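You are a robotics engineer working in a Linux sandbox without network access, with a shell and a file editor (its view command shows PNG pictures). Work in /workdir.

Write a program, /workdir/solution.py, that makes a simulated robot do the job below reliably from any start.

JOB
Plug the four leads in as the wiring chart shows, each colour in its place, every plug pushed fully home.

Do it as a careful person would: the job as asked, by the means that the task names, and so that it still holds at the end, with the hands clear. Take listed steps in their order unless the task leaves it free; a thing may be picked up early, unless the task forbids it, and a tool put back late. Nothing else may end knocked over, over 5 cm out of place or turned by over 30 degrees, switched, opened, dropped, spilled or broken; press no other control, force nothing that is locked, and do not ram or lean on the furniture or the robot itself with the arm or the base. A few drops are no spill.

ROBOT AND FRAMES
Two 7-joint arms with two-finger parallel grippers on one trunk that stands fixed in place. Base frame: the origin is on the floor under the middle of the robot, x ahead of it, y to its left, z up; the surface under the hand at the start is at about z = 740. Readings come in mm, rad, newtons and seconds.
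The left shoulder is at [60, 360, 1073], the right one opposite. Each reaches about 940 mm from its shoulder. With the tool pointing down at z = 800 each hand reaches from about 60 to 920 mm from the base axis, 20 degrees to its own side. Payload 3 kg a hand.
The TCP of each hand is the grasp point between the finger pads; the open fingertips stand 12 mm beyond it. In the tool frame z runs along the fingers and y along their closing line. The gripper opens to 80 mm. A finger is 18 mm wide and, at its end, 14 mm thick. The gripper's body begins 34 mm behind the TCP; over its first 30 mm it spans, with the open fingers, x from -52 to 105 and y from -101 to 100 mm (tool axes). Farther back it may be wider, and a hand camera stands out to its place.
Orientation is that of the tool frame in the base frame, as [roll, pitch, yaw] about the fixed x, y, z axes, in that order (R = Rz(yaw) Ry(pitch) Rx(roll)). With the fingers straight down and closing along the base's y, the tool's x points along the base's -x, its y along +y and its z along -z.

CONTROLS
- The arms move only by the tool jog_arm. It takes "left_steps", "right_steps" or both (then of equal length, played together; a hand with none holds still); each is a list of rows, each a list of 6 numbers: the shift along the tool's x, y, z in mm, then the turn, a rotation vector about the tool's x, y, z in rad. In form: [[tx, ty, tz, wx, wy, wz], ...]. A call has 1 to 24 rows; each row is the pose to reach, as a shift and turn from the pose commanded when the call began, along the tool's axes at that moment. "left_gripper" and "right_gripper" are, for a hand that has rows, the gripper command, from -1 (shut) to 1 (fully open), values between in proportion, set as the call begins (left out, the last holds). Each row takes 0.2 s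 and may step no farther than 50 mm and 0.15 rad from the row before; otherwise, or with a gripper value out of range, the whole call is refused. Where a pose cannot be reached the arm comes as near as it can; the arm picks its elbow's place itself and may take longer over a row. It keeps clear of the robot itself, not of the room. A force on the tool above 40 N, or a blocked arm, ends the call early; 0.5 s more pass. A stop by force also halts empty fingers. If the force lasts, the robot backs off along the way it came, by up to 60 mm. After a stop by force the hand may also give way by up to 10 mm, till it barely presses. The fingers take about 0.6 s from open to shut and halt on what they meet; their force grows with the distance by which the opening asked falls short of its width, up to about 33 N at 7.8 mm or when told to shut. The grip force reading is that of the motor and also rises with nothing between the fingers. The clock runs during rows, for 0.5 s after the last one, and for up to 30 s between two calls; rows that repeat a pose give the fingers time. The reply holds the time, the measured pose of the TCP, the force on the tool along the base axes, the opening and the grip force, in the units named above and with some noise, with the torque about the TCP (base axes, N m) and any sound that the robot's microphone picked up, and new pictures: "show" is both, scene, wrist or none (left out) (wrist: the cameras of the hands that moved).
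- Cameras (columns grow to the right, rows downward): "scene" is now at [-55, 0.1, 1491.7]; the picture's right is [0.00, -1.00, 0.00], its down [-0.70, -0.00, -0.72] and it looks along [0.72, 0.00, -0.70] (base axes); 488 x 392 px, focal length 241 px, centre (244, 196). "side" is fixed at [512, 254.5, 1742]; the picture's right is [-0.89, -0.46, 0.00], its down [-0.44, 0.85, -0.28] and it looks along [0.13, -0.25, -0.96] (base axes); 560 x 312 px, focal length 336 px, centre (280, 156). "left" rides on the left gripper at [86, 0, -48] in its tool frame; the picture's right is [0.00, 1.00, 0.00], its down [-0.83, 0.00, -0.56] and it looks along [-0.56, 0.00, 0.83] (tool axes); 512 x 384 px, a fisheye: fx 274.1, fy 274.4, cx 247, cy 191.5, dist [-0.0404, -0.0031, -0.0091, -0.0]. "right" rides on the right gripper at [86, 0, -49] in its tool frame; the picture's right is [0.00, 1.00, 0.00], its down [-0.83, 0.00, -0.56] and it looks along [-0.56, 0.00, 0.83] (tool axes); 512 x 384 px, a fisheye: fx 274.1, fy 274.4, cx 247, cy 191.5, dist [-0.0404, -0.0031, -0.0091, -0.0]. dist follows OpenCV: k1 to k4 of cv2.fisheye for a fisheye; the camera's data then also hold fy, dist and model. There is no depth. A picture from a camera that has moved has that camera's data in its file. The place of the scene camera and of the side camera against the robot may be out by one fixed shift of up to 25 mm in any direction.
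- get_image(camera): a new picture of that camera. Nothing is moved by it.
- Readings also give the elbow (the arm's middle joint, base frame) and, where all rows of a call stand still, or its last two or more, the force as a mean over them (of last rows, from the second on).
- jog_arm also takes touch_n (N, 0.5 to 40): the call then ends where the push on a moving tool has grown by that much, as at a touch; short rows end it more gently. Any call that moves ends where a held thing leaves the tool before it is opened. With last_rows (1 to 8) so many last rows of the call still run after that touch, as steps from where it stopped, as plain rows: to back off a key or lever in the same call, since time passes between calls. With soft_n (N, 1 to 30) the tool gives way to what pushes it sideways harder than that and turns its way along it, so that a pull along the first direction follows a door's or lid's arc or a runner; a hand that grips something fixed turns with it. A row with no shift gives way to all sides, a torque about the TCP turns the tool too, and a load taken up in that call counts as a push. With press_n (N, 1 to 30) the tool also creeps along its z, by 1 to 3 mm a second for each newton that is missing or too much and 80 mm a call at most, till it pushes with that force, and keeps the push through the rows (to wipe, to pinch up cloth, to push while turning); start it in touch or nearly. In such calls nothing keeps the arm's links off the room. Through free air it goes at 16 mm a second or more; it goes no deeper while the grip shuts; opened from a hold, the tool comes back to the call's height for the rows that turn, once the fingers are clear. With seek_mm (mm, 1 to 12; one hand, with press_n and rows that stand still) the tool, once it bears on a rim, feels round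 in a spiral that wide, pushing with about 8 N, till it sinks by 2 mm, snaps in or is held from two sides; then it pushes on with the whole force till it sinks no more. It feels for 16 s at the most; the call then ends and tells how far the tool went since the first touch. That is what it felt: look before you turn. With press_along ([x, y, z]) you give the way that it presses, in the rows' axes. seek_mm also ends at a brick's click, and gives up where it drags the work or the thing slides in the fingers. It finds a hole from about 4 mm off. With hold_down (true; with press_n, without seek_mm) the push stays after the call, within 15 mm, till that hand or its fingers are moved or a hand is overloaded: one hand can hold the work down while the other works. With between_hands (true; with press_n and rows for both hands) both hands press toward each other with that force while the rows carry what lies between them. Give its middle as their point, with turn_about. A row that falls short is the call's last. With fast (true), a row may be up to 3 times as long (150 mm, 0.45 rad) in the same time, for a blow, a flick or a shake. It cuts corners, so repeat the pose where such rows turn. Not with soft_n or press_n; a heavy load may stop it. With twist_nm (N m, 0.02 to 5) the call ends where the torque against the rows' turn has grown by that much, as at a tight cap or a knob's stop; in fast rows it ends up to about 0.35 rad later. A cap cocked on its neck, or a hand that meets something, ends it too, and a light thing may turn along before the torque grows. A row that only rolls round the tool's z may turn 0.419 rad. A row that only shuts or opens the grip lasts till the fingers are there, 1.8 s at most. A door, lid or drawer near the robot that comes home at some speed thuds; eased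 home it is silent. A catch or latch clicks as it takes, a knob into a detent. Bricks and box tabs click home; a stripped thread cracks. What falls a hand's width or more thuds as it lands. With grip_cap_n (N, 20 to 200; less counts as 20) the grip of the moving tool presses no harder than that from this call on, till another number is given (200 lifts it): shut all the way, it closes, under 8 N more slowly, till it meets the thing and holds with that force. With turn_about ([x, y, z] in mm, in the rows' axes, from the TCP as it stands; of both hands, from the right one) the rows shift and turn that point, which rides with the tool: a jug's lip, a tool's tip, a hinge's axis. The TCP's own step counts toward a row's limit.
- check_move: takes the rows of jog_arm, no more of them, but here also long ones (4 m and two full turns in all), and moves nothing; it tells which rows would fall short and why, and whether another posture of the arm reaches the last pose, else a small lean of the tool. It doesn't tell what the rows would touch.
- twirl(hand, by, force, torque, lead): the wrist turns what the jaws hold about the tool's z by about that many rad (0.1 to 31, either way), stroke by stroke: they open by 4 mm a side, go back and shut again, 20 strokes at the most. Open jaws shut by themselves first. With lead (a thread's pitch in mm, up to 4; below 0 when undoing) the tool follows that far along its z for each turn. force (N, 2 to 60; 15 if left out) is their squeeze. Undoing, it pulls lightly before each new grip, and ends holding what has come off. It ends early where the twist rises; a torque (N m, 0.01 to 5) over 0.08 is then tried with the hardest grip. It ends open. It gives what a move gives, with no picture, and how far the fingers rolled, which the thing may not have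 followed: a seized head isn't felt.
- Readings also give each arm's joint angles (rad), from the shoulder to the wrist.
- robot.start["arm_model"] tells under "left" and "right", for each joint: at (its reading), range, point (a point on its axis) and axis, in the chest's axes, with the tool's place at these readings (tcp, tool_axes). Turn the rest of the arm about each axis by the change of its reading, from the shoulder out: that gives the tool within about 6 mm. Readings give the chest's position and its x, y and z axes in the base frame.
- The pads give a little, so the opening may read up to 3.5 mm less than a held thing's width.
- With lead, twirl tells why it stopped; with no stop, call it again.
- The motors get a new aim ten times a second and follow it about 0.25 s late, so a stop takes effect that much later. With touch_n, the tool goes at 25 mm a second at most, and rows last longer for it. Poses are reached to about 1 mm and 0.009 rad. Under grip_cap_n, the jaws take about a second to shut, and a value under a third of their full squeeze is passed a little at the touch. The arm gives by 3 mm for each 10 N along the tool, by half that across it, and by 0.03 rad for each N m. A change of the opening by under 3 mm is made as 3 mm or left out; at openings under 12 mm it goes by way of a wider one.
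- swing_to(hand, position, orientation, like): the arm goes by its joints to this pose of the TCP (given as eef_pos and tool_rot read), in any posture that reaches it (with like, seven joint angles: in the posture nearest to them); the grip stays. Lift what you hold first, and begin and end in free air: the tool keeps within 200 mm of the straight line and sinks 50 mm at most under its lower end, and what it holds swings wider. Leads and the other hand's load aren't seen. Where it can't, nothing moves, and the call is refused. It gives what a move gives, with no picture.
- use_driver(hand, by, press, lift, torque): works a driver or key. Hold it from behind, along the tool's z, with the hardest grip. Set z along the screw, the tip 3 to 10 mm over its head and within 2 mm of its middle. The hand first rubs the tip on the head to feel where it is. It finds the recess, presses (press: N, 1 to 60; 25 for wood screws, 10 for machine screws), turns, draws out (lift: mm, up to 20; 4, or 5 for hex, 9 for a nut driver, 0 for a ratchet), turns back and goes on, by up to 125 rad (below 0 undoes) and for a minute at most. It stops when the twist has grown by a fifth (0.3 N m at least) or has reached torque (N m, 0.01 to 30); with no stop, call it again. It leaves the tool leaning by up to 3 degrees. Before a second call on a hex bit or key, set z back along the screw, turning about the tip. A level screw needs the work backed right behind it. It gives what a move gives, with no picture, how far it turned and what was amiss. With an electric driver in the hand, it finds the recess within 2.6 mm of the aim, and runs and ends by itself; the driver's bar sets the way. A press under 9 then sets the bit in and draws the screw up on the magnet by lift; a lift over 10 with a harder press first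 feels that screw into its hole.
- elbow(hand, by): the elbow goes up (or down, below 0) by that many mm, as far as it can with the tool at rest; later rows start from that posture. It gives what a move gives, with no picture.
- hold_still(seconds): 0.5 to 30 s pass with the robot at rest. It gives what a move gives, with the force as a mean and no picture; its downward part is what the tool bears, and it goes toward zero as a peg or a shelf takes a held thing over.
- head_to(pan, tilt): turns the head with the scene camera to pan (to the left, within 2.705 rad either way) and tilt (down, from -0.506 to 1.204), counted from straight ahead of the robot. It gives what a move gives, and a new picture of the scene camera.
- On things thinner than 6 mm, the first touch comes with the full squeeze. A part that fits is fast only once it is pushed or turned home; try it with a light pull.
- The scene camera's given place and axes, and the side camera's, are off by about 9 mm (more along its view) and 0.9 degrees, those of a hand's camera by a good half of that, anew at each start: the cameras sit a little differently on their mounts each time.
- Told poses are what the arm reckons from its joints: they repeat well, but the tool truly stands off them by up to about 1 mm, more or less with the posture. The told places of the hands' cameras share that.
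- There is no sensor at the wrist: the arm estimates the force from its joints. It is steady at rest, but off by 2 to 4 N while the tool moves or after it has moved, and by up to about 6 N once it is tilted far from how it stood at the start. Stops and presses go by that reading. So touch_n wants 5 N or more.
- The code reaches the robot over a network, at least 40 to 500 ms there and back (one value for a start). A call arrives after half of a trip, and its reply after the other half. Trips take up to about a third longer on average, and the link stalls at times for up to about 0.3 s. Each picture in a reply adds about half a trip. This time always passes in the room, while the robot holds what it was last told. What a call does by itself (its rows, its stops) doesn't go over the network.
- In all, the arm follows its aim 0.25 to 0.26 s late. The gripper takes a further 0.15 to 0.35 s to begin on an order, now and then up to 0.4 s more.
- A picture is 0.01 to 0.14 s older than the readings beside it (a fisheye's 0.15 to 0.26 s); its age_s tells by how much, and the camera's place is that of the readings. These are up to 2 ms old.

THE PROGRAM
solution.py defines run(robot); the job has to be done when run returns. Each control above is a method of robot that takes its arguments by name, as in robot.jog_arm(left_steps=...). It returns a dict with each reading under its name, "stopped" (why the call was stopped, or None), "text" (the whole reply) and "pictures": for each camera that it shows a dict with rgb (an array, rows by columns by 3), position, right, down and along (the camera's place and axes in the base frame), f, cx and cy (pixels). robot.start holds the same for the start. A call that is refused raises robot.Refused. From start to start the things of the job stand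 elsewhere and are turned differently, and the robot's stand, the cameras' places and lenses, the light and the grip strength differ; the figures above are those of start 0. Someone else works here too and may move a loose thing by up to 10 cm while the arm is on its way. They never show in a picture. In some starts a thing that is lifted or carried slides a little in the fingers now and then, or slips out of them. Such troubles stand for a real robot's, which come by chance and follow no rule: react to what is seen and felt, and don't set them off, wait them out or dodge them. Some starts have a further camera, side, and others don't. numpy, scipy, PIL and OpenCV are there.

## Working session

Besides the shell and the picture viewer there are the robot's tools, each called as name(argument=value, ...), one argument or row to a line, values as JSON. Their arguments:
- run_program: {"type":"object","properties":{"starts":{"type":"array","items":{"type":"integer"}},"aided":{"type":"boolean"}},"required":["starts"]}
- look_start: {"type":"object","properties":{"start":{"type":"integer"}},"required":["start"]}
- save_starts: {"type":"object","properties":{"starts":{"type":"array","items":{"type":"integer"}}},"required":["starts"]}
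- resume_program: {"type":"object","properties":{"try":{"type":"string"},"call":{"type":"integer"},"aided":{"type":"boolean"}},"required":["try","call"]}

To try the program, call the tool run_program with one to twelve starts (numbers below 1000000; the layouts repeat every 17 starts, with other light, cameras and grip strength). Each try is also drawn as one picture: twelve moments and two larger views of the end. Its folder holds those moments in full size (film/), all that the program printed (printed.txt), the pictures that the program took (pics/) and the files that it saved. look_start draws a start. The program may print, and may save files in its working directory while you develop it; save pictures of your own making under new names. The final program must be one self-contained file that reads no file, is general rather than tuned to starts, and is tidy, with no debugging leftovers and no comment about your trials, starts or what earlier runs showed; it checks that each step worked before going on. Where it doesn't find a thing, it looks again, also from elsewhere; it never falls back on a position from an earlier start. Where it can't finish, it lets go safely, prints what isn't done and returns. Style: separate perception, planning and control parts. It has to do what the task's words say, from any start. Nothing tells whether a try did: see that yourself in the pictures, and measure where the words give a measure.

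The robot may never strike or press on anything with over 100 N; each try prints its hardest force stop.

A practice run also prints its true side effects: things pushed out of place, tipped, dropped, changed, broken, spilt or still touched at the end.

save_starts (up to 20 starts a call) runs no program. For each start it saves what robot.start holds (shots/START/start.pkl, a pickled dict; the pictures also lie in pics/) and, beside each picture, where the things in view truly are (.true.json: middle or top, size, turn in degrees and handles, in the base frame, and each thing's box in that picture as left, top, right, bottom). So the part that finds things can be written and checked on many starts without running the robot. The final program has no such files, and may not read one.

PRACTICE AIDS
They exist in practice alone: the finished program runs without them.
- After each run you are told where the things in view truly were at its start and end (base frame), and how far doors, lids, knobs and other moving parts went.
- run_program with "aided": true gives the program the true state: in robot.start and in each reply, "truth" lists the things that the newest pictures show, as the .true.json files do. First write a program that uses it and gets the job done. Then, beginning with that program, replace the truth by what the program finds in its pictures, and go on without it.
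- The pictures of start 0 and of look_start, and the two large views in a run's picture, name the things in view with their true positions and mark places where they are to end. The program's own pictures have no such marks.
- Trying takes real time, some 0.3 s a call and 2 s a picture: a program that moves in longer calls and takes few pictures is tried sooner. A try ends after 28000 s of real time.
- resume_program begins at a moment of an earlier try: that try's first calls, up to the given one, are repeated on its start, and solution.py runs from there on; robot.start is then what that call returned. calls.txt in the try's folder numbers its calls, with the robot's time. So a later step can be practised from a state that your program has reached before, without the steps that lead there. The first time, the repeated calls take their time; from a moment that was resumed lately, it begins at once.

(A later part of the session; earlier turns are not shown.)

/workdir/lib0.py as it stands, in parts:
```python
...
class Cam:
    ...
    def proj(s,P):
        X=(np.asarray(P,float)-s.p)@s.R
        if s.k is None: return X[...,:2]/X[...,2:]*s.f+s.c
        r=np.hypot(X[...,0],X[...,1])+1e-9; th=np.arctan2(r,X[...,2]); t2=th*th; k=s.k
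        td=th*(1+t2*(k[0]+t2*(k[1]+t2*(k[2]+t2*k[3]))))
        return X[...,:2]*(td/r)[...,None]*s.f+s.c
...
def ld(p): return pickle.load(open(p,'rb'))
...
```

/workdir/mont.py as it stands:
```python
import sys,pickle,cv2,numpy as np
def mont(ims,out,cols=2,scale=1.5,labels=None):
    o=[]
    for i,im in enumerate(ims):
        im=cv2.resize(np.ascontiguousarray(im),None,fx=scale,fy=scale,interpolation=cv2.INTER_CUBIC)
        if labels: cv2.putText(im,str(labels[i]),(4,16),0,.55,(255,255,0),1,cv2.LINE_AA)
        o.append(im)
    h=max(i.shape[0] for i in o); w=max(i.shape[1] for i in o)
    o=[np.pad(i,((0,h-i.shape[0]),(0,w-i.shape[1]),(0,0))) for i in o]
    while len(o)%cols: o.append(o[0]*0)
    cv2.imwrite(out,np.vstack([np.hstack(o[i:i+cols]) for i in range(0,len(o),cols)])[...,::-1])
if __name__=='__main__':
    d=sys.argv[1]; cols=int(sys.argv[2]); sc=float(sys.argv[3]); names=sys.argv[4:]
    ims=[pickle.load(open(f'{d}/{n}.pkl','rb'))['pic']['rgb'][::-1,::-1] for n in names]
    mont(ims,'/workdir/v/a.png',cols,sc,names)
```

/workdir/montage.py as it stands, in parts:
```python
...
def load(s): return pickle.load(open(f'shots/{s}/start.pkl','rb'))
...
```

View /workdir/v/a.png

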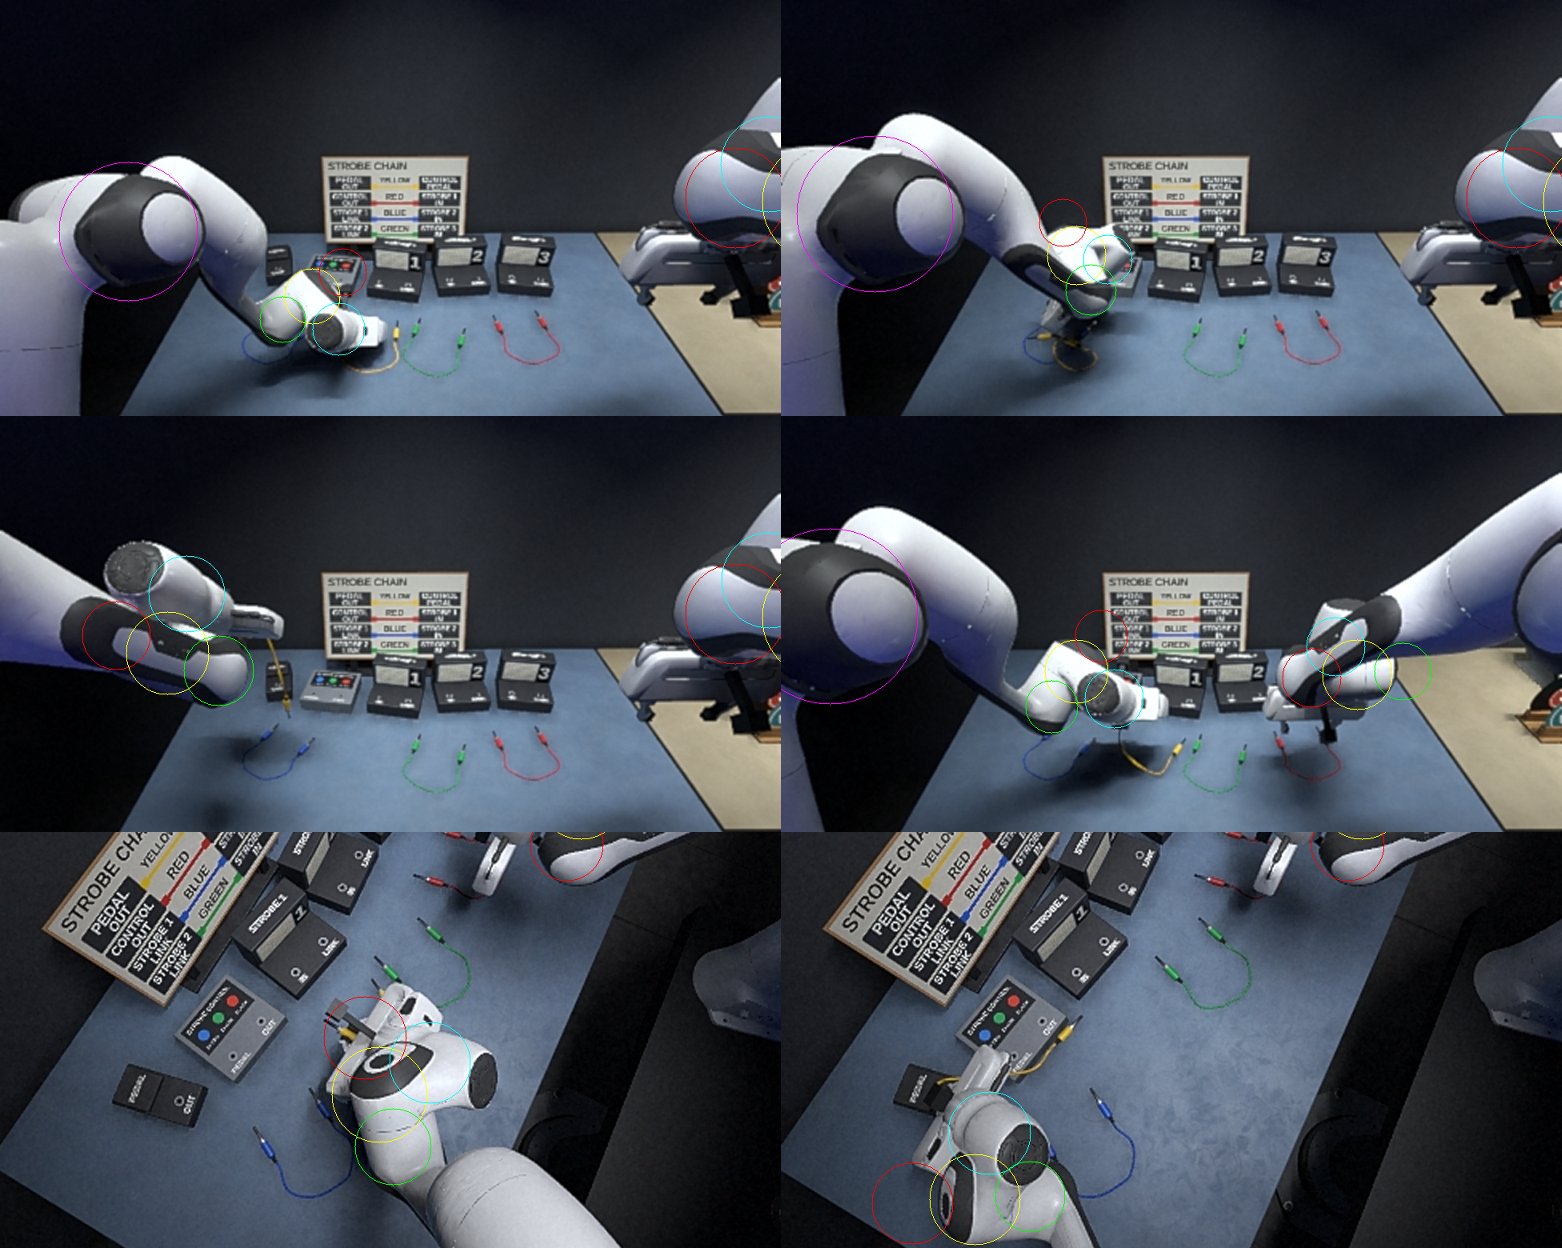

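save_starts(
  starts=[117,118,119,120,121,122,123,124,125,126,127,128,129,130,131,132,133,134,135,136],
)

```text
shots/117: start.pkl, pics/000_scene.true.json, pics/000_right.true.json, pics/000_left.true.json, pics/000_side.true.json
shots/118: start.pkl, pics/000_scene.true.json, pics/000_right.true.json, pics/000_left.true.json, pics/000_side.true.json
shots/119: start.pkl, pics/000_scene.true.json, pics/000_right.true.json, pics/000_left.true.json, pics/000_side.true.json
shots/120: start.pkl, pics/000_scene.true.json, pics/000_right.true.json, pics/000_left.true.json, pics/000_side.true.json
shots/121: start.pkl, pics/000_scene.true.json, pics/000_right.true.json, pics/000_left.true.json, pics/000_side.true.json
shots/122: start.pkl, pics/000_scene.true.json, pics/000_right.true.json, pics/000_left.true.json, pics/000_side.true.json
shots/123: start.pkl, pics/000_scene.true.json, pics/000_right.true.json, pics/000_left.true.json, pics/000_side.true.json
shots/124: start.pkl, pics/000_scene.true.json, pics/000_right.true.json, pics/000_left.true.json, pics/000_side.true.json
shots/125: start.pkl, pics/000_scene.true.json, pics/000_right.true.json, pics/000_left.true.json, pics/000_side.true.json
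shots/126: start.pkl, pics/000_scene.true.json, pics/000_right.true.json, pics/000_left.true.json, pics/000_side.true.json
shots/127: start.pkl, pics/000_scene.true.json, pics/000_right.true.json, pics/000_left.true.json, pics/000_side.true.json
shots/128: start.pkl, pics/000_scene.true.json, pics/000_right.true.json, pics/000_left.true.json, pics/000_side.true.json
shots/129: start.pkl, pics/000_scene.true.json, pics/000_right.true.json, pics/000_left.true.json, pics/000_side.true.json
shots/130: start.pkl, pics/000_scene.true.json, pics/000_right.true.json, pics/000_left.true.json, pics/000_side.true.json
shots/131: start.pkl, pics/000_scene.true.json, pics/000_right.true.json, pics/000_left.true.json, pics/000_side.true.json
shots/132: start.pkl, pics/000_scene.true.json, pics/000_right.true.json, pics/000_left.true.json, pics/000_side.true.json
shots/133: start.pkl, pics/000_scene.true.json, pics/000_right.true.json, pics/000_left.true.json, pics/000_side.true.json
shots/134: start.pkl, pics/000_scene.true.json, pics/000_right.true.json, pics/000_left.true.json, pics/000_side.true.json
shots/135: start.pkl, pics/000_scene.true.json, pics/000_right.true.json, pics/000_left.true.json, pics/000_side.true.json
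shots/136: start.pkl, pics/000_scene.true.json, pics/000_right.true.json, pics/000_left.true.json, pics/000_side.true.json
```

```bash
cd /workdir
python3 - <<'E'
from lib0 import *
from mont import mont
import glob
ims=[];L=[]
for s in list(range(0,17))+list(range(117,137)):
    d=ld(f'shots/{s}/start.pkl')
    if s>100: print(s,list(d['pictures']),end='; ')
    for h in ('left','right'):
        ims.append(d['pictures'][h]['rgb'][::-1,::-1]); L.append(f'{s}{h[0]}')
mont(ims[2:],'v/a.png',9,.42,L[2:])
E
```

```text
117 ['scene', 'right', 'left', 'side']; 118 ['scene', 'right', 'left', 'side']; 119 ['scene', 'right', 'left', 'side']; 120 ['scene', 'right', 'left', 'side']; 121 ['scene', 'right', 'left', 'side']; 122 ['scene', 'right', 'left', 'side']; 123 ['scene', 'right', 'left', 'side']; 124 ['scene', 'right', 'left', 'side']; 125 ['scene', 'right', 'left', 'side']; 126 ['scene', 'right', 'left', 'side']; 127 ['scene', 'right', 'left', 'side']; 128 ['scene', 'right', 'left', 'side']; 129 ['scene', 'right', 'left', 'side']; 130 ['scene', 'right', 'left', 'side']; 131 ['scene', 'right', 'left', 'side']; 132 ['scene', 'right', 'left', 'side']; 133 ['scene', 'right', 'left', 'side']; 134 ['scene', 'right', 'left', 'side']; 135 ['scene', 'right', 'left', 'side']; 136 ['scene', 'right', 'left', 'side']; 
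```

View /workdir/v/a.png

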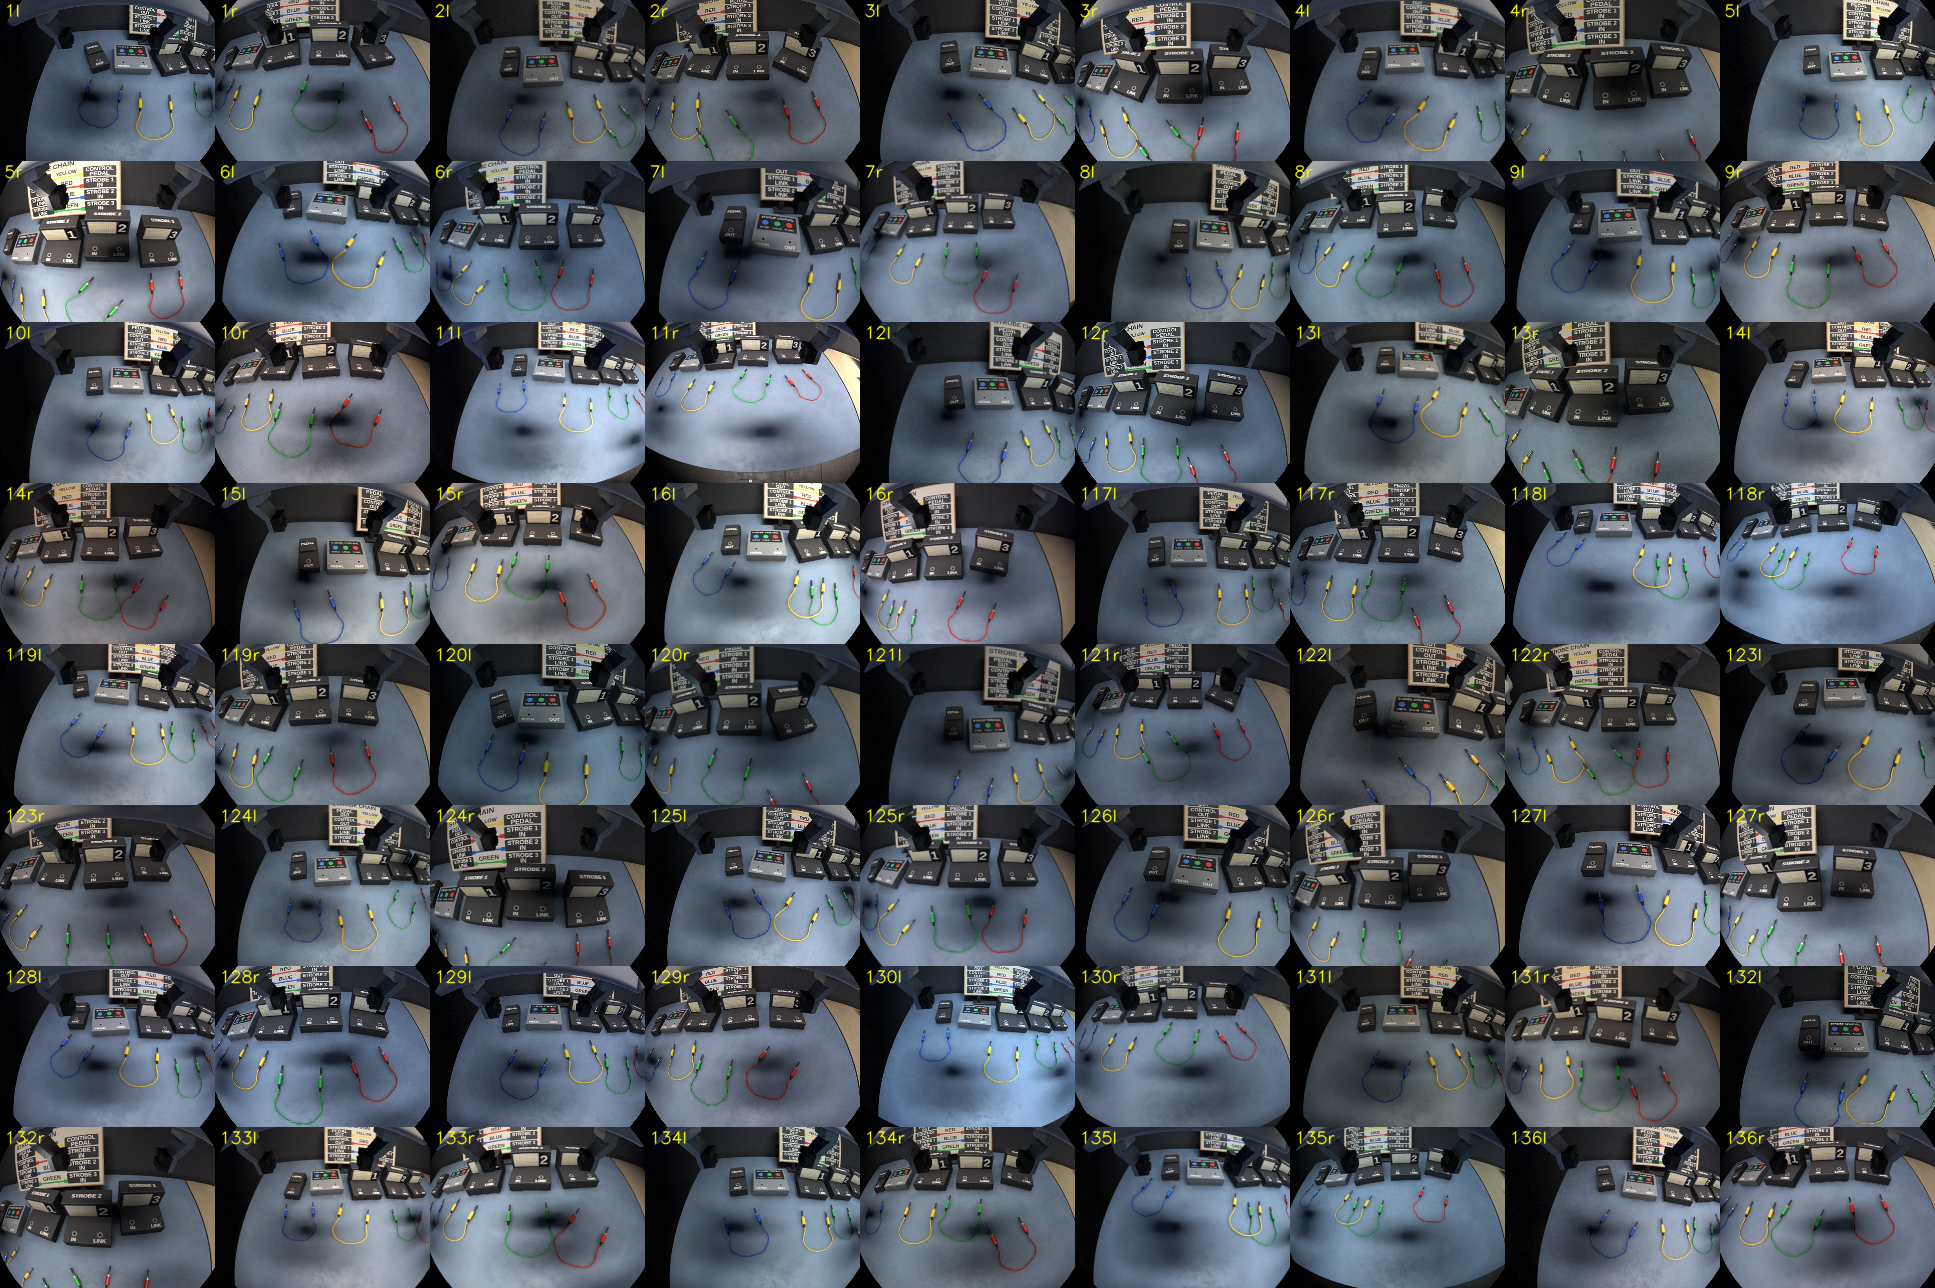

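```bash
cd /workdir; python3 - <<'E'
from lib0 import *
import json
W=900; img=np.full((W,2*W,3),255,'uint8')
cols={'red':(255,0,0),'green':(0,170,0),'blue':(0,0,255),'yellow':(220,180,0)}
def plot(uv,col,off):
    x=np.clip((uv[:,0]*250+W/2).astype(int),0,W-1); y=np.clip((W/2-uv[:,1]*250).astype(int),0,W-1); img[y,x+off]=col
T=[]
for s in list(range(0,17))+list(range(117,137)):
    d=ld(f'shots/{s}/start.pkl')
    for h in ('left','right'):
        c=Cam(d['pictures'][h]); im=cv2.GaussianBlur(c.rgb.astype('f4'),(0,0),.8)
        L=np.log(im+8); ch=np.stack([L[...,0]-L[...,1],L[...,2]-L[...,1]],-1)
        P=np.stack([np.random.uniform(400,680,3000),np.random.uniform(-450,450,3000),np.full(3000,740)],1)
        uv=c.proj(P).astype(int); ok=(uv[:,0]>40)&(uv[:,0]<470)&(uv[:,1]>5)&(uv[:,1]<250); uv=uv[ok]
        t=ch[uv[:,1],uv[:,0]]; m=np.median(t,0); T.append(m)
        plot(t,(120,120,120),0); plot(t-m,(120,120,120),W)
        for x in json.load(open(f'shots/{s}/pics/000_{h}.true.json'))['things']:
            if 'plug' in x['name'] and 'box' in x:
                l,tp,r,b=x['box']; roi=ch[max(tp-6,0):b+6,max(l-6,0):r+6].reshape(-1,2)
                if len(roi)<600: continue
                dirs={'red':(1,0),'green':(-.6,-.8),'blue':(-.3,.95),'yellow':(.3,-.95)}; k=x['name'].split()[0]
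                o=np.argsort(-(roi-m)@dirs[k])[:90]
                plot(roi[o],cols[k],0); plot(roi[o]-m,cols[k],W)
for o in (0,W):
    for k in range(-3,4):
        img[int(W/2+k*125),o:o+W:3]=0; img[::3,o+int(W/2+k*125)]=0
T=np.array(T); print(T.mean(0),T.std(0),T.min(0),T.max(0))
cv2.imwrite('v/a.png',img[...,::-1])
E
```

```text
[-0.11306757  0.11616008] [0.04039279 0.03794728] [-0.21802664  0.045156  ] [-0.01194787  0.202384  ]
```

View /workdir/v/a.png

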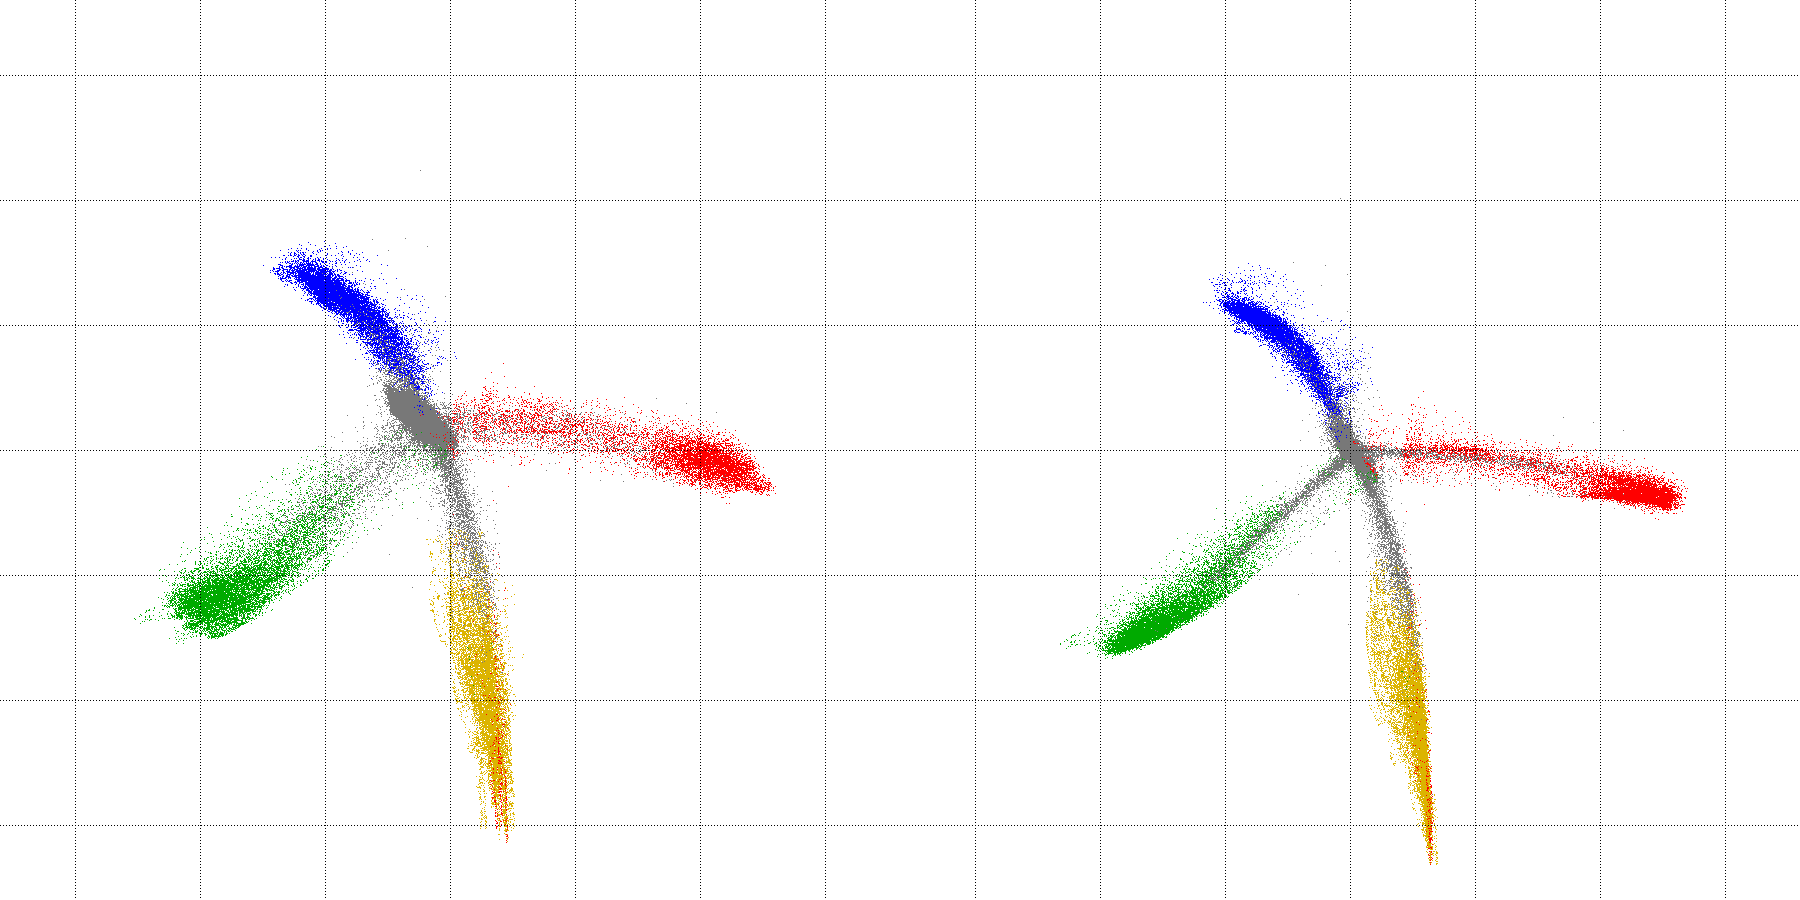

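```bash
mkdir -p /workdir/parts; cd /workdir/parts; cat > p1_base.py <<'E'
"""Plug four jack leads into a chain of strobes, as the wiring chart shows.

The hand cameras find the boxes, their sockets and the chart, and are calibrated on the
sockets. A plug is gripped off the table with the hand leaning by 45 degrees, so that half a
roll of the wrist stands it upright in full view of the hand camera. It is sighted onto its
socket and pushed home. Lengths are in mm, in the base frame unless said otherwise.

Parts: geometry and the model of the work, perception, planning, control.
"""
import itertools
from dataclasses import dataclass, field

import cv2
import numpy as np
from scipy.optimize import least_squares, linear_sum_assignment
from scipy.spatial.transform import Rotation

# ======================================================================================
# Geometry and the model of the work
# ======================================================================================

HANDS = ("left", "right")
UP = np.array([0.0, 0.0, 1.0])
TABLE_Z = 740.0
DECK_Z = TABLE_Z + 44.0             # the tops of the boxes, where the sockets are
SOCKET_PITCH = 80.0                 # between the two sockets of one box

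# A plug, along its axis from the middle of its coloured barrel.
BARREL_RADIUS, BARREL_HALF = 7.0, 15.0
BOOT_END, COLLAR_END, PIN_END = -27.0, 21.0, 49.0
CORD_RADIUS, CORD_LENGTH = 2.2, 280.0
SEATED_Z = DECK_Z + 19.0            # the middle of the barrel of a plug that is fully home

LEAN = np.pi / 4                    # of the hand from the vertical, gripping and plugging in
CAMERA_PLACE = np.array([86.0, 0.0, -48.0])     # in the tool frame
CAMERA_SLANT = np.radians(34.0)                 # of its view from the tool's z


def unit(vector):
    vector = np.asarray(vector, float)
    return vector / np.linalg.norm(vector, axis=-1, keepdims=True)


def level(yaw):
    """The horizontal direction with this yaw."""
    return np.array([np.cos(yaw), np.sin(yaw), 0.0])


def yaw_of(vector):
    return float(np.arctan2(vector[1], vector[0]))


def wrap(angle):
    return (angle + np.pi) % (2 * np.pi) - np.pi


def at_height(point, z):
    return np.array([point[0], point[1], z], float)


def flat_distance(a, b):
    return np.linalg.norm(np.asarray(a)[..., :2] - np.asarray(b)[..., :2], axis=-1)


def rotation(vector):
    return Rotation.from_rotvec(vector).as_matrix()


def rotation_vector(matrix):
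    return Rotation.from_matrix(matrix).as_rotvec()


def tool_axes(yaw, lean, camera_ahead=False):
    """Fingers down, leaning toward yaw, with the camera on that side or on the other."""
    z = level(yaw) * np.sin(lean) - UP * np.cos(lean)
    x = (level(yaw) * np.cos(lean) + UP * np.sin(lean)) * (1 if camera_ahead else -1)
    return np.column_stack([x, np.cross(z, x), z])


@dataclass
class Pose:
    """A pose of the TCP."""
    position: np.ndarray
    axes: np.ndarray

    def shifted(self, shift):
        return Pose(self.position + shift, self.axes)

    def to_base(self, point):
        return self.position + np.asarray(point) @ self.axes.T

    def to_tool(self, point):
        return (np.asarray(point) - self.position) @ self.axes

    def toward(self, other, share):
        turn = rotation_vector(self.axes.T @ other.axes)
        return Pose(self.position + share * (other.position - self.position),
                    self.axes @ rotation(share * turn))

    def steps_to(self, other, shift, turn):
        """How many steps of at most this shift and turn lead to the other pose."""
        angle = np.linalg.norm(rotation_vector(self.axes.T @ other.axes))
        way = np.linalg.norm(other.position - self.position)
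        return max(1, int(np.ceil(max(way / shift, angle / turn))))


@dataclass
class Block:
    """An upright box that the robot must keep clear of."""
    middle: np.ndarray
    half: tuple
    yaw: float = 0.0

    def distance(self, points):
        local = np.abs((points - self.middle) @ rotation(UP * self.yaw)) - self.half
        return np.linalg.norm(np.maximum(local, 0), axis=-1) + np.minimum(local.max(-1), 0)


@dataclass
class Plug:
    """The middle of a plug's barrel and the direction of its pin."""
    middle: np.ndarray
    axis: np.ndarray

    def point(self, along):
        return self.middle + along * self.axis

    def in_tool(self, pose):
        return Plug(pose.to_tool(self.middle), self.axis @ pose.axes)

    def in_base(self, pose):
        return Plug(pose.to_base(self.middle), pose.axes @ self.axis)

    def block(self):
        if abs(self.axis[2]) > 0.8:
            return Block(self.point(-3.0), (10.0, 10.0, 25.0))
        return Block(self.point(11.0), (38.0, BARREL_RADIUS, BARREL_RADIUS), yaw_of(self.axis))


@dataclass
class Kind:
    """A kind of box: its sockets from left to right, and its parts as (front, back, half
    width, top), measured from the middle of its row of sockets."""
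    labels: tuple
    parts: tuple


KINDS = {
    "PEDAL": Kind(("OUT",), ((-30, 120, 38, DECK_Z), (35, 120, 38, DECK_Z + 14))),
    "CONTROL": Kind(("PEDAL", "OUT"), ((-30, 115, 75, DECK_Z),)),
    "STROBE": Kind(("IN", "LINK"), ((-30, 115, 75, DECK_Z), (55, 115, 75, DECK_Z + 74))),
}


@dataclass
class Device:
    """A box; origin is the middle of its row of sockets, yaw points to its back."""
    kind: str
    origin: np.ndarray
    yaw: float
    name: str = ""

    def point(self, back, left, up=0.0):
        return self.origin + back * level(self.yaw) + left * level(self.yaw + np.pi / 2) + up * UP

    def socket(self, label):
        labels = KINDS[self.kind].labels
        return self.point(0.0, SOCKET_PITCH * ((len(labels) - 1) / 2 - labels.index(label)))

    def blocks(self):
        return [Block(at_height(self.point((front + back) / 2, 0), (TABLE_Z + top) / 2),
                      ((back - front) / 2, half, (top - TABLE_Z) / 2), self.yaw)
                for front, back, half, top in KINDS[self.kind].parts]


@dataclass
class Bench:
    """What is known of the work. A socket goes by (name of its box, its label)."""
    devices: dict = field(default_factory=dict)     # name -> Device
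    wiring: dict = field(default_factory=dict)      # colour -> its two sockets
    plugged: set = field(default_factory=set)       # the sockets that hold a plug
    loose: dict = field(default_factory=dict)       # colour -> the Plugs lying about
    cords: dict = field(default_factory=dict)       # colour -> points of its lead on the table

    def place(self, socket):
        return self.devices[socket[0]].socket(socket[1])

    def seated(self, socket):
        return Plug(at_height(self.place(socket), SEATED_Z), -UP)

    def blocks(self, without=None):
        """The boxes, the plugs in them (but for one socket) and the chart behind them."""
        blocks = [block for device in self.devices.values() for block in device.blocks()]
        blocks += [self.seated(socket).block() for socket in self.plugged if socket != without]
        if self.devices:
            row = np.median([device.origin[0] for device in self.devices.values()])
            blocks.append(Block(np.array([row + 270.0, 0.0, TABLE_Z]), (100.0, 900.0, 320.0)))
        return blocks

E
cat > p3_arm.py <<'E'

# ======================================================================================
# Planning
# ======================================================================================

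TRUNK = Block(np.array([-40.0, 0.0, 1100.0]), (150.0, 170.0, 500.0))


def hand_outline(opening):
    """Points on the outside of a hand, in the tool frame, and the gap that each must keep."""
    body = [(side * x, y, z) for x, z in ((0, -35), (20, -35), (27, -60), (32, -100))
            for side in (-1, 1) for y in np.linspace(-100, 100, 17)]
    fittings = [(x, y, z) for x, z in ((-52, -42), (-52, -82), (68, -57), (87, -45), (105, -70))
                for y in (-16, 0, 16)]
    fingers = [(x, side * (opening / 2 + y), z) for x in (-9, 9) for side in (-1, 1)
               for y, z in ((0, 12), (14, 12), (15, -6), (26, -26))]
    gaps = [5.0] * (len(body) + len(fittings)) + [1.0] * len(fingers)
    return np.array(body + fittings + fingers, float), np.array(gaps)


def hand_room(poses, blocks, opening):
    """The least spare gap between the hand at these poses and the blocks."""
    outline, gaps = hand_outline(opening)
    points = np.array([pose.to_base(outline) for pose in poses])
    return min([(block.distance(points) - gaps).min() for block in blocks], default=np.inf)


def subdivided(poses, shift=45.0, turn=0.3):
    fine = [poses[0]]
    for start, end in zip(poses, poses[1:]):
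        count = start.steps_to(end, shift, turn)
        fine += [start.toward(end, (i + 1) / count) for i in range(count)]
    return fine


@dataclass
class Route:
    """Poses of one hand, close together, with the joint angles for each."""
    hand: str
    poses: list
    postures: np.ndarray
    cost: float


class ArmModel:
    """The kinematics of one arm, for many postures at once."""
    SEEDS = 48
    LINK_GAP = 15.0

    def __init__(self, start, hand):
        model = start["arm_model"][hand]
        chest, origin = np.array(start["chest axes"]).T, np.array(start["chest position"])
        self.hand = hand
        self.rest = np.array(model["at"])
        self.low, self.high = np.array(model["range"]).T
        self.points = np.array(model["point"]) @ chest.T + origin
        self.axes = unit(np.array(model["axis"]) @ chest.T)
        self.crosses = np.array([np.cross(np.eye(3), axis) for axis in self.axes])
        self.tool = Pose(chest @ model["tcp"] + origin,
                         Rotation.from_matrix(chest @ np.array(model["tool_axes"]).T).as_matrix())
        self.easy_low = np.maximum(self.low + 0.35, [-2.0, 0.2, -2.0, 0.85, -9, -9, -9])
        self.easy_high = np.minimum(self.high - 0.35, [2.0, 9, 2.0, 9, 9, 2.3, 9])
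        self.seeds = np.random.default_rng(0).uniform(
            [-1.0, 0.3, -1.0, 1.2, -2.5, 0.0, -3.2], [1.0, 1.2, 1.0, 2.4, 2.5, 1.5, 1.7],
            (self.SEEDS, 7))
        self.balls = self._link_balls()

    def _link_balls(self):
        """The links as (the joint that carries it, middle, radius)."""
        elbow, wrist = self.points[3], self.points[4]
        forearm = self.axes[4] * np.sign(self.axes[4] @ (wrist - elbow))
        bulge = self.axes[5] * (-80.0 if self.hand == "left" else 80.0)
        return [(2, elbow, 105.0), (3, wrist - 300 * forearm, 70.0), (4, wrist - 210 * forearm, 70.0),
                (4, wrist - 100 * forearm + bulge, 48.0), (4, wrist + bulge, 55.0), (5, wrist, 62.0),
                *[(5, self.tool.to_base([0, 0, -back]), 58.0) for back in (150, 207, 250)]]

    def _links(self, postures):
        """How each link has turned and shifted from its place at the rest posture."""
        turn, shift = np.eye(3), np.zeros(3)
        links = []
        for point, cross, angle in zip(self.points, self.crosses, (postures - self.rest).T):
            angle = angle[:, None, None]
            own = np.eye(3) + np.sin(angle) * cross + (1 - np.cos(angle)) * (cross @ cross)
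            shift = shift + (turn @ (point - own @ point)[..., None])[..., 0]
            turn = turn @ own
            links.append((turn, shift))
        return links

    def tool_at(self, postures):
        turn, shift = self._links(postures)[-1]
        return turn @ self.tool.position + shift, turn @ self.tool.axes

    def _excess(self, postures):
        return postures - np.clip(postures, self.easy_low, self.easy_high)

    def solve(self, postures, pose, rounds):
        """Moves the postures to the pose, away from the joints' ends; also tells the misses."""
        for remaining in range(rounds, -1, -1):
            links = self._links(postures)
            tcp = links[-1][0] @ self.tool.position + links[-1][1]
            off = pose.axes @ (links[-1][0] @ self.tool.axes).transpose(0, 2, 1)
            error = np.hstack([(pose.position - tcp) / 300.0, rotation_vector(off)])
            if remaining == 0:
                return postures, np.linalg.norm(error, axis=1)
            axes = np.stack([turn @ axis for (turn, _), axis in zip(links, self.axes)], 1)
            points = np.stack([turn @ p + shift for (turn, shift), p in zip(links, self.points)], 1)
            columns = np.concatenate([np.cross(axes, tcp[:, None] - points) / 300.0, axes], 2)
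            jacobian = columns.transpose(0, 2, 1)
            ease = -0.15 * self._excess(postures) * (remaining > 2)
            wanted = error[..., None] - jacobian @ ease[..., None]
            step = ease + (columns @ np.linalg.solve(jacobian @ columns + 1e-3 * np.eye(6), wanted))[..., 0]
            step *= 0.4 / np.maximum(np.abs(step).max(1, keepdims=True), 0.4)
            postures = np.clip(postures + step, self.low + 0.08, self.high - 0.08)

    def link_room(self, postures, blocks):
        """The spare gap between the links and the table, the trunk and the blocks."""
        links = self._links(postures)
        middles = np.stack([links[j][0] @ middle + links[j][1] for j, middle, _ in self.balls], 1)
        distance = np.min([middles[..., 2] - TABLE_Z, *[b.distance(middles) for b in [TRUNK, *blocks]]], 0)
        return (distance - [radius for _, _, radius in self.balls]).min(1) - self.LINK_GAP

    def routes(self, poses, blocks, anchor=0, postures=None):
        """The ways to lead the tool through the poses without a change of posture, best first.
        They are grown both ways from the pose with the index anchor."""
        before, after = subdivided(poses[:anchor + 1])[::-1], subdivided(poses[anchor:])
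        if postures is None:
            postures, miss = self.solve(self.seeds, poses[anchor], 30)
            postures = postures[miss < 0.004]
        if not len(postures):
            return []
        sound = np.ones(len(postures), bool)
        halves = []
        for half in (before, after):
            chain = [postures]
            for pose in half[1:]:
                reached, miss = self.solve(chain[-1], pose, 5)
                sound &= (miss < 0.008) & (np.abs(reached - chain[-1]).max(1) < 0.7)
                chain.append(reached)
                if not sound.any():
                    return []
            halves.append(chain)
        chains = np.stack(halves[0][:0:-1] + halves[1], 1)[sound]
        room = self.link_room(chains.reshape(-1, 7), blocks).reshape(len(chains), -1).min(1)
        strain = (self._excess(chains) ** 2).sum(2)
        cost = (10 * strain.max(1) + 10 * strain.mean(1) + np.maximum(1 - room / 40.0, 0)
                + 0.1 * np.linalg.norm(np.diff(chains, axis=1), axis=2).sum(1))
        return [Route(self.hand, before[:0:-1] + after, chains[i], cost[i])
                for i in np.argsort(cost) if room[i] > 0]

    def sweep(self, start, end, blocks, opening=80.0):
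        """For a move by the joints: the spare gap that the arm keeps, and the path of the TCP."""
        postures = np.linspace(start, end, max(3, int(np.abs(end - start).max() / 0.08)))
        places, axes = self.tool_at(postures)
        table = Block(np.array([700.0, 0.0, TABLE_Z - 100]), (500.0, 900.0, 100.0))
        poses = [Pose(*pair) for pair in zip(places, axes)]
        return min(self.link_room(postures, blocks).min(), hand_room(poses, [table, *blocks], opening)), places


def viewing_pose(target, distance, yaw, slant, camera_ahead=False):
    """The pose from which the hand camera looks at the target, toward yaw and so far from the
    vertical."""
    lean = slant + (CAMERA_SLANT if camera_ahead else -CAMERA_SLANT)
    axes = tool_axes(yaw, lean, camera_ahead)
    sight = level(yaw) * np.sin(slant) - UP * np.cos(slant)
    return Pose(target - distance * sight - axes @ CAMERA_PLACE, axes)

E
cd ..; cat > build.py <<'E'
import glob,sys
src=''.join(open(f).read() for f in sorted(glob.glob('/workdir/parts/p*.py')))
open('/workdir/sol.py','w').write(src)
if len(sys.argv)>1: open('/workdir/solution.py','w').write(src)
E
python3 build.py; python3 - <<'E'
from sol import *
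import pickle,time
np.set_printoptions(precision=2,suppress=True,linewidth=150)
st=pickle.load(open('shots/0/start.pkl','rb'))
m=ArmModel(st,'left')
print(m.tool_at(np.array([[0.133, 0.764, 0.283, 1.918, -2.321, 0.461, -0.71],[-0.435, 1.143, 0.546, 1.318, -1.82, 0.223, 1.346]]))[0])
print(m.link_room(np.array([[0.133, 0.764, 0.283, 1.918, -2.321, 0.461, -0.71]]),[]))
for s in [(700,360),(870,322),(710,100),(820,20),(820,-100),(700,-100),(700,-200)]:
    s=np.array([*s,784.]); u=level(0)
    for yaw in (0,-.4):
      Ri=tool_axes(yaw,LEAN); tail=[Pose(s+UP*150,Ri),Pose(s+UP*25,Ri),Pose(s+UP*25-100*Ri[:,2],Ri)]
      out=[]
      for sg in (1,-1):
        Rp=tool_axes(0,LEAN,True)
        P=[Pose(at_height(s-130*u,1110),Rp),Pose(at_height(s-130*u,930),Rp),Pose(at_height(s-80*u,930),Rp@rotation([0,0,sg*1.57]))]+tail
        t=time.time(); r=m.routes(P,[],4); out.append(round(r[0].cost,2) if r else None)
        Ry=tool_axes(sg*1.4,LEAN)
        P=[Pose(at_height(s-220*u-55*level(sg*1.4),1070),Ry),Pose(at_height(s-220*u-55*level(sg*1.4),990),Ry),Pose(at_height(s-100*u,930),Ry)]+tail
        r=m.routes(P,[],4); out.append(round(r[0].cost,2) if r else None)
      r=m.routes(tail,[],1)
      print(s,yaw,out,(round(r[0].cost,2),r[0].postures[3]) if r else None, round(time.time()-t,2))
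E
```

```text
[[642.8   98.07 756.28]
 [861.64 323.13 808.63]]
[48.99]
[700. 360. 784.] 0 [None, None, None, np.float64(3.19)] (np.float64(0.19), array([-0.98,  0.99,  0.92,  1.99, -2.44,  0.46,  1.73])) 0.11
[700. 360. 784.] -0.4 [None, None, None, np.float64(0.8)] (np.float64(0.1), array([ 0.5 ,  0.69, -0.51,  2.  ,  2.17,  0.53, -2.22])) 0.11
[870. 322. 784.] 0 [None, None, np.float64(0.54), np.float64(0.4)] (np.float64(0.11), array([-0.49,  1.21,  0.66,  1.29, -1.82,  0.29,  1.24])) 0.12
[870. 322. 784.] -0.4 [None, None, np.float64(0.45), np.float64(0.31)] (np.float64(0.09), array([-0.38,  1.13,  0.52,  1.47, -0.18, -0.05, -0.52])) 0.13
[710. 100. 784.] 0 [None, None, np.float64(2.65), None] (np.float64(0.49), array([-0.43,  1.04,  0.92,  1.84, -2.19,  0.76,  1.84])) 0.13
[710. 100. 784.] -0.4 [None, None, np.float64(1.93), np.float64(1.28)] (np.float64(0.11), array([-0.49,  1.08,  0.88,  1.77, -2.29,  0.39,  1.55])) 0.12
[820.  20. 784.] 0 [None, None, np.float64(0.45), np.float64(0.46)] (np.float64(0.09), array([-0.06,  1.26,  0.77,  1.21, -1.89,  0.67,  1.52])) 0.12
[820.  20. 784.] -0.4 [None, None, np.float64(0.42), np.float64(0.4)] (np.float64(0.09), array([ 0.45,  1.11, -0.03,  1.36,  0.06, -0.11, -0.02])) 0.12
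[ 820. -100.  784.] 0 [None, None, np.float64(0.85), np.float64(0.72)] (np.float64(0.35), array([ 0.67,  1.4 , -0.24,  0.71, -0.56,  0.47,  1.13])) 0.12
[ 820. -100.  784.] -0.4 [None, None, np.float64(0.44), np.float64(0.43)] (np.float64(0.12), array([ 0.64,  1.35, -0.2 ,  0.89, -0.03,  0.14,  0.3 ])) 0.12
[ 700. -100.  784.] 0 [None, None, np.float64(0.67), np.float64(0.67)] (np.float64(0.36), array([ 0.09,  1.16,  0.82,  1.43, -1.94,  0.88,  1.79])) 0.12
[ 700. -100.  784.] -0.4 [None, None, np.float64(0.43), np.float64(0.39)] (np.float64(0.09), array([-0.03,  1.2 ,  0.84,  1.45, -2.05,  0.55,  1.49])) 0.13
[ 700. -200.  784.] 0 [None, None, np.float64(0.44), np.float64(0.44)] (np.float64(0.11), array([ 0.37,  1.36,  0.81,  1.  , -1.83,  0.94,  1.62])) 0.12
[ 700. -200.  784.] -0.4 [None, None, np.float64(0.41), np.float64(0.37)] (np.float64(0.1), array([ 0.22,  1.37,  0.87,  1.1 , -1.91,  0.63,  1.33])) 0.12
```

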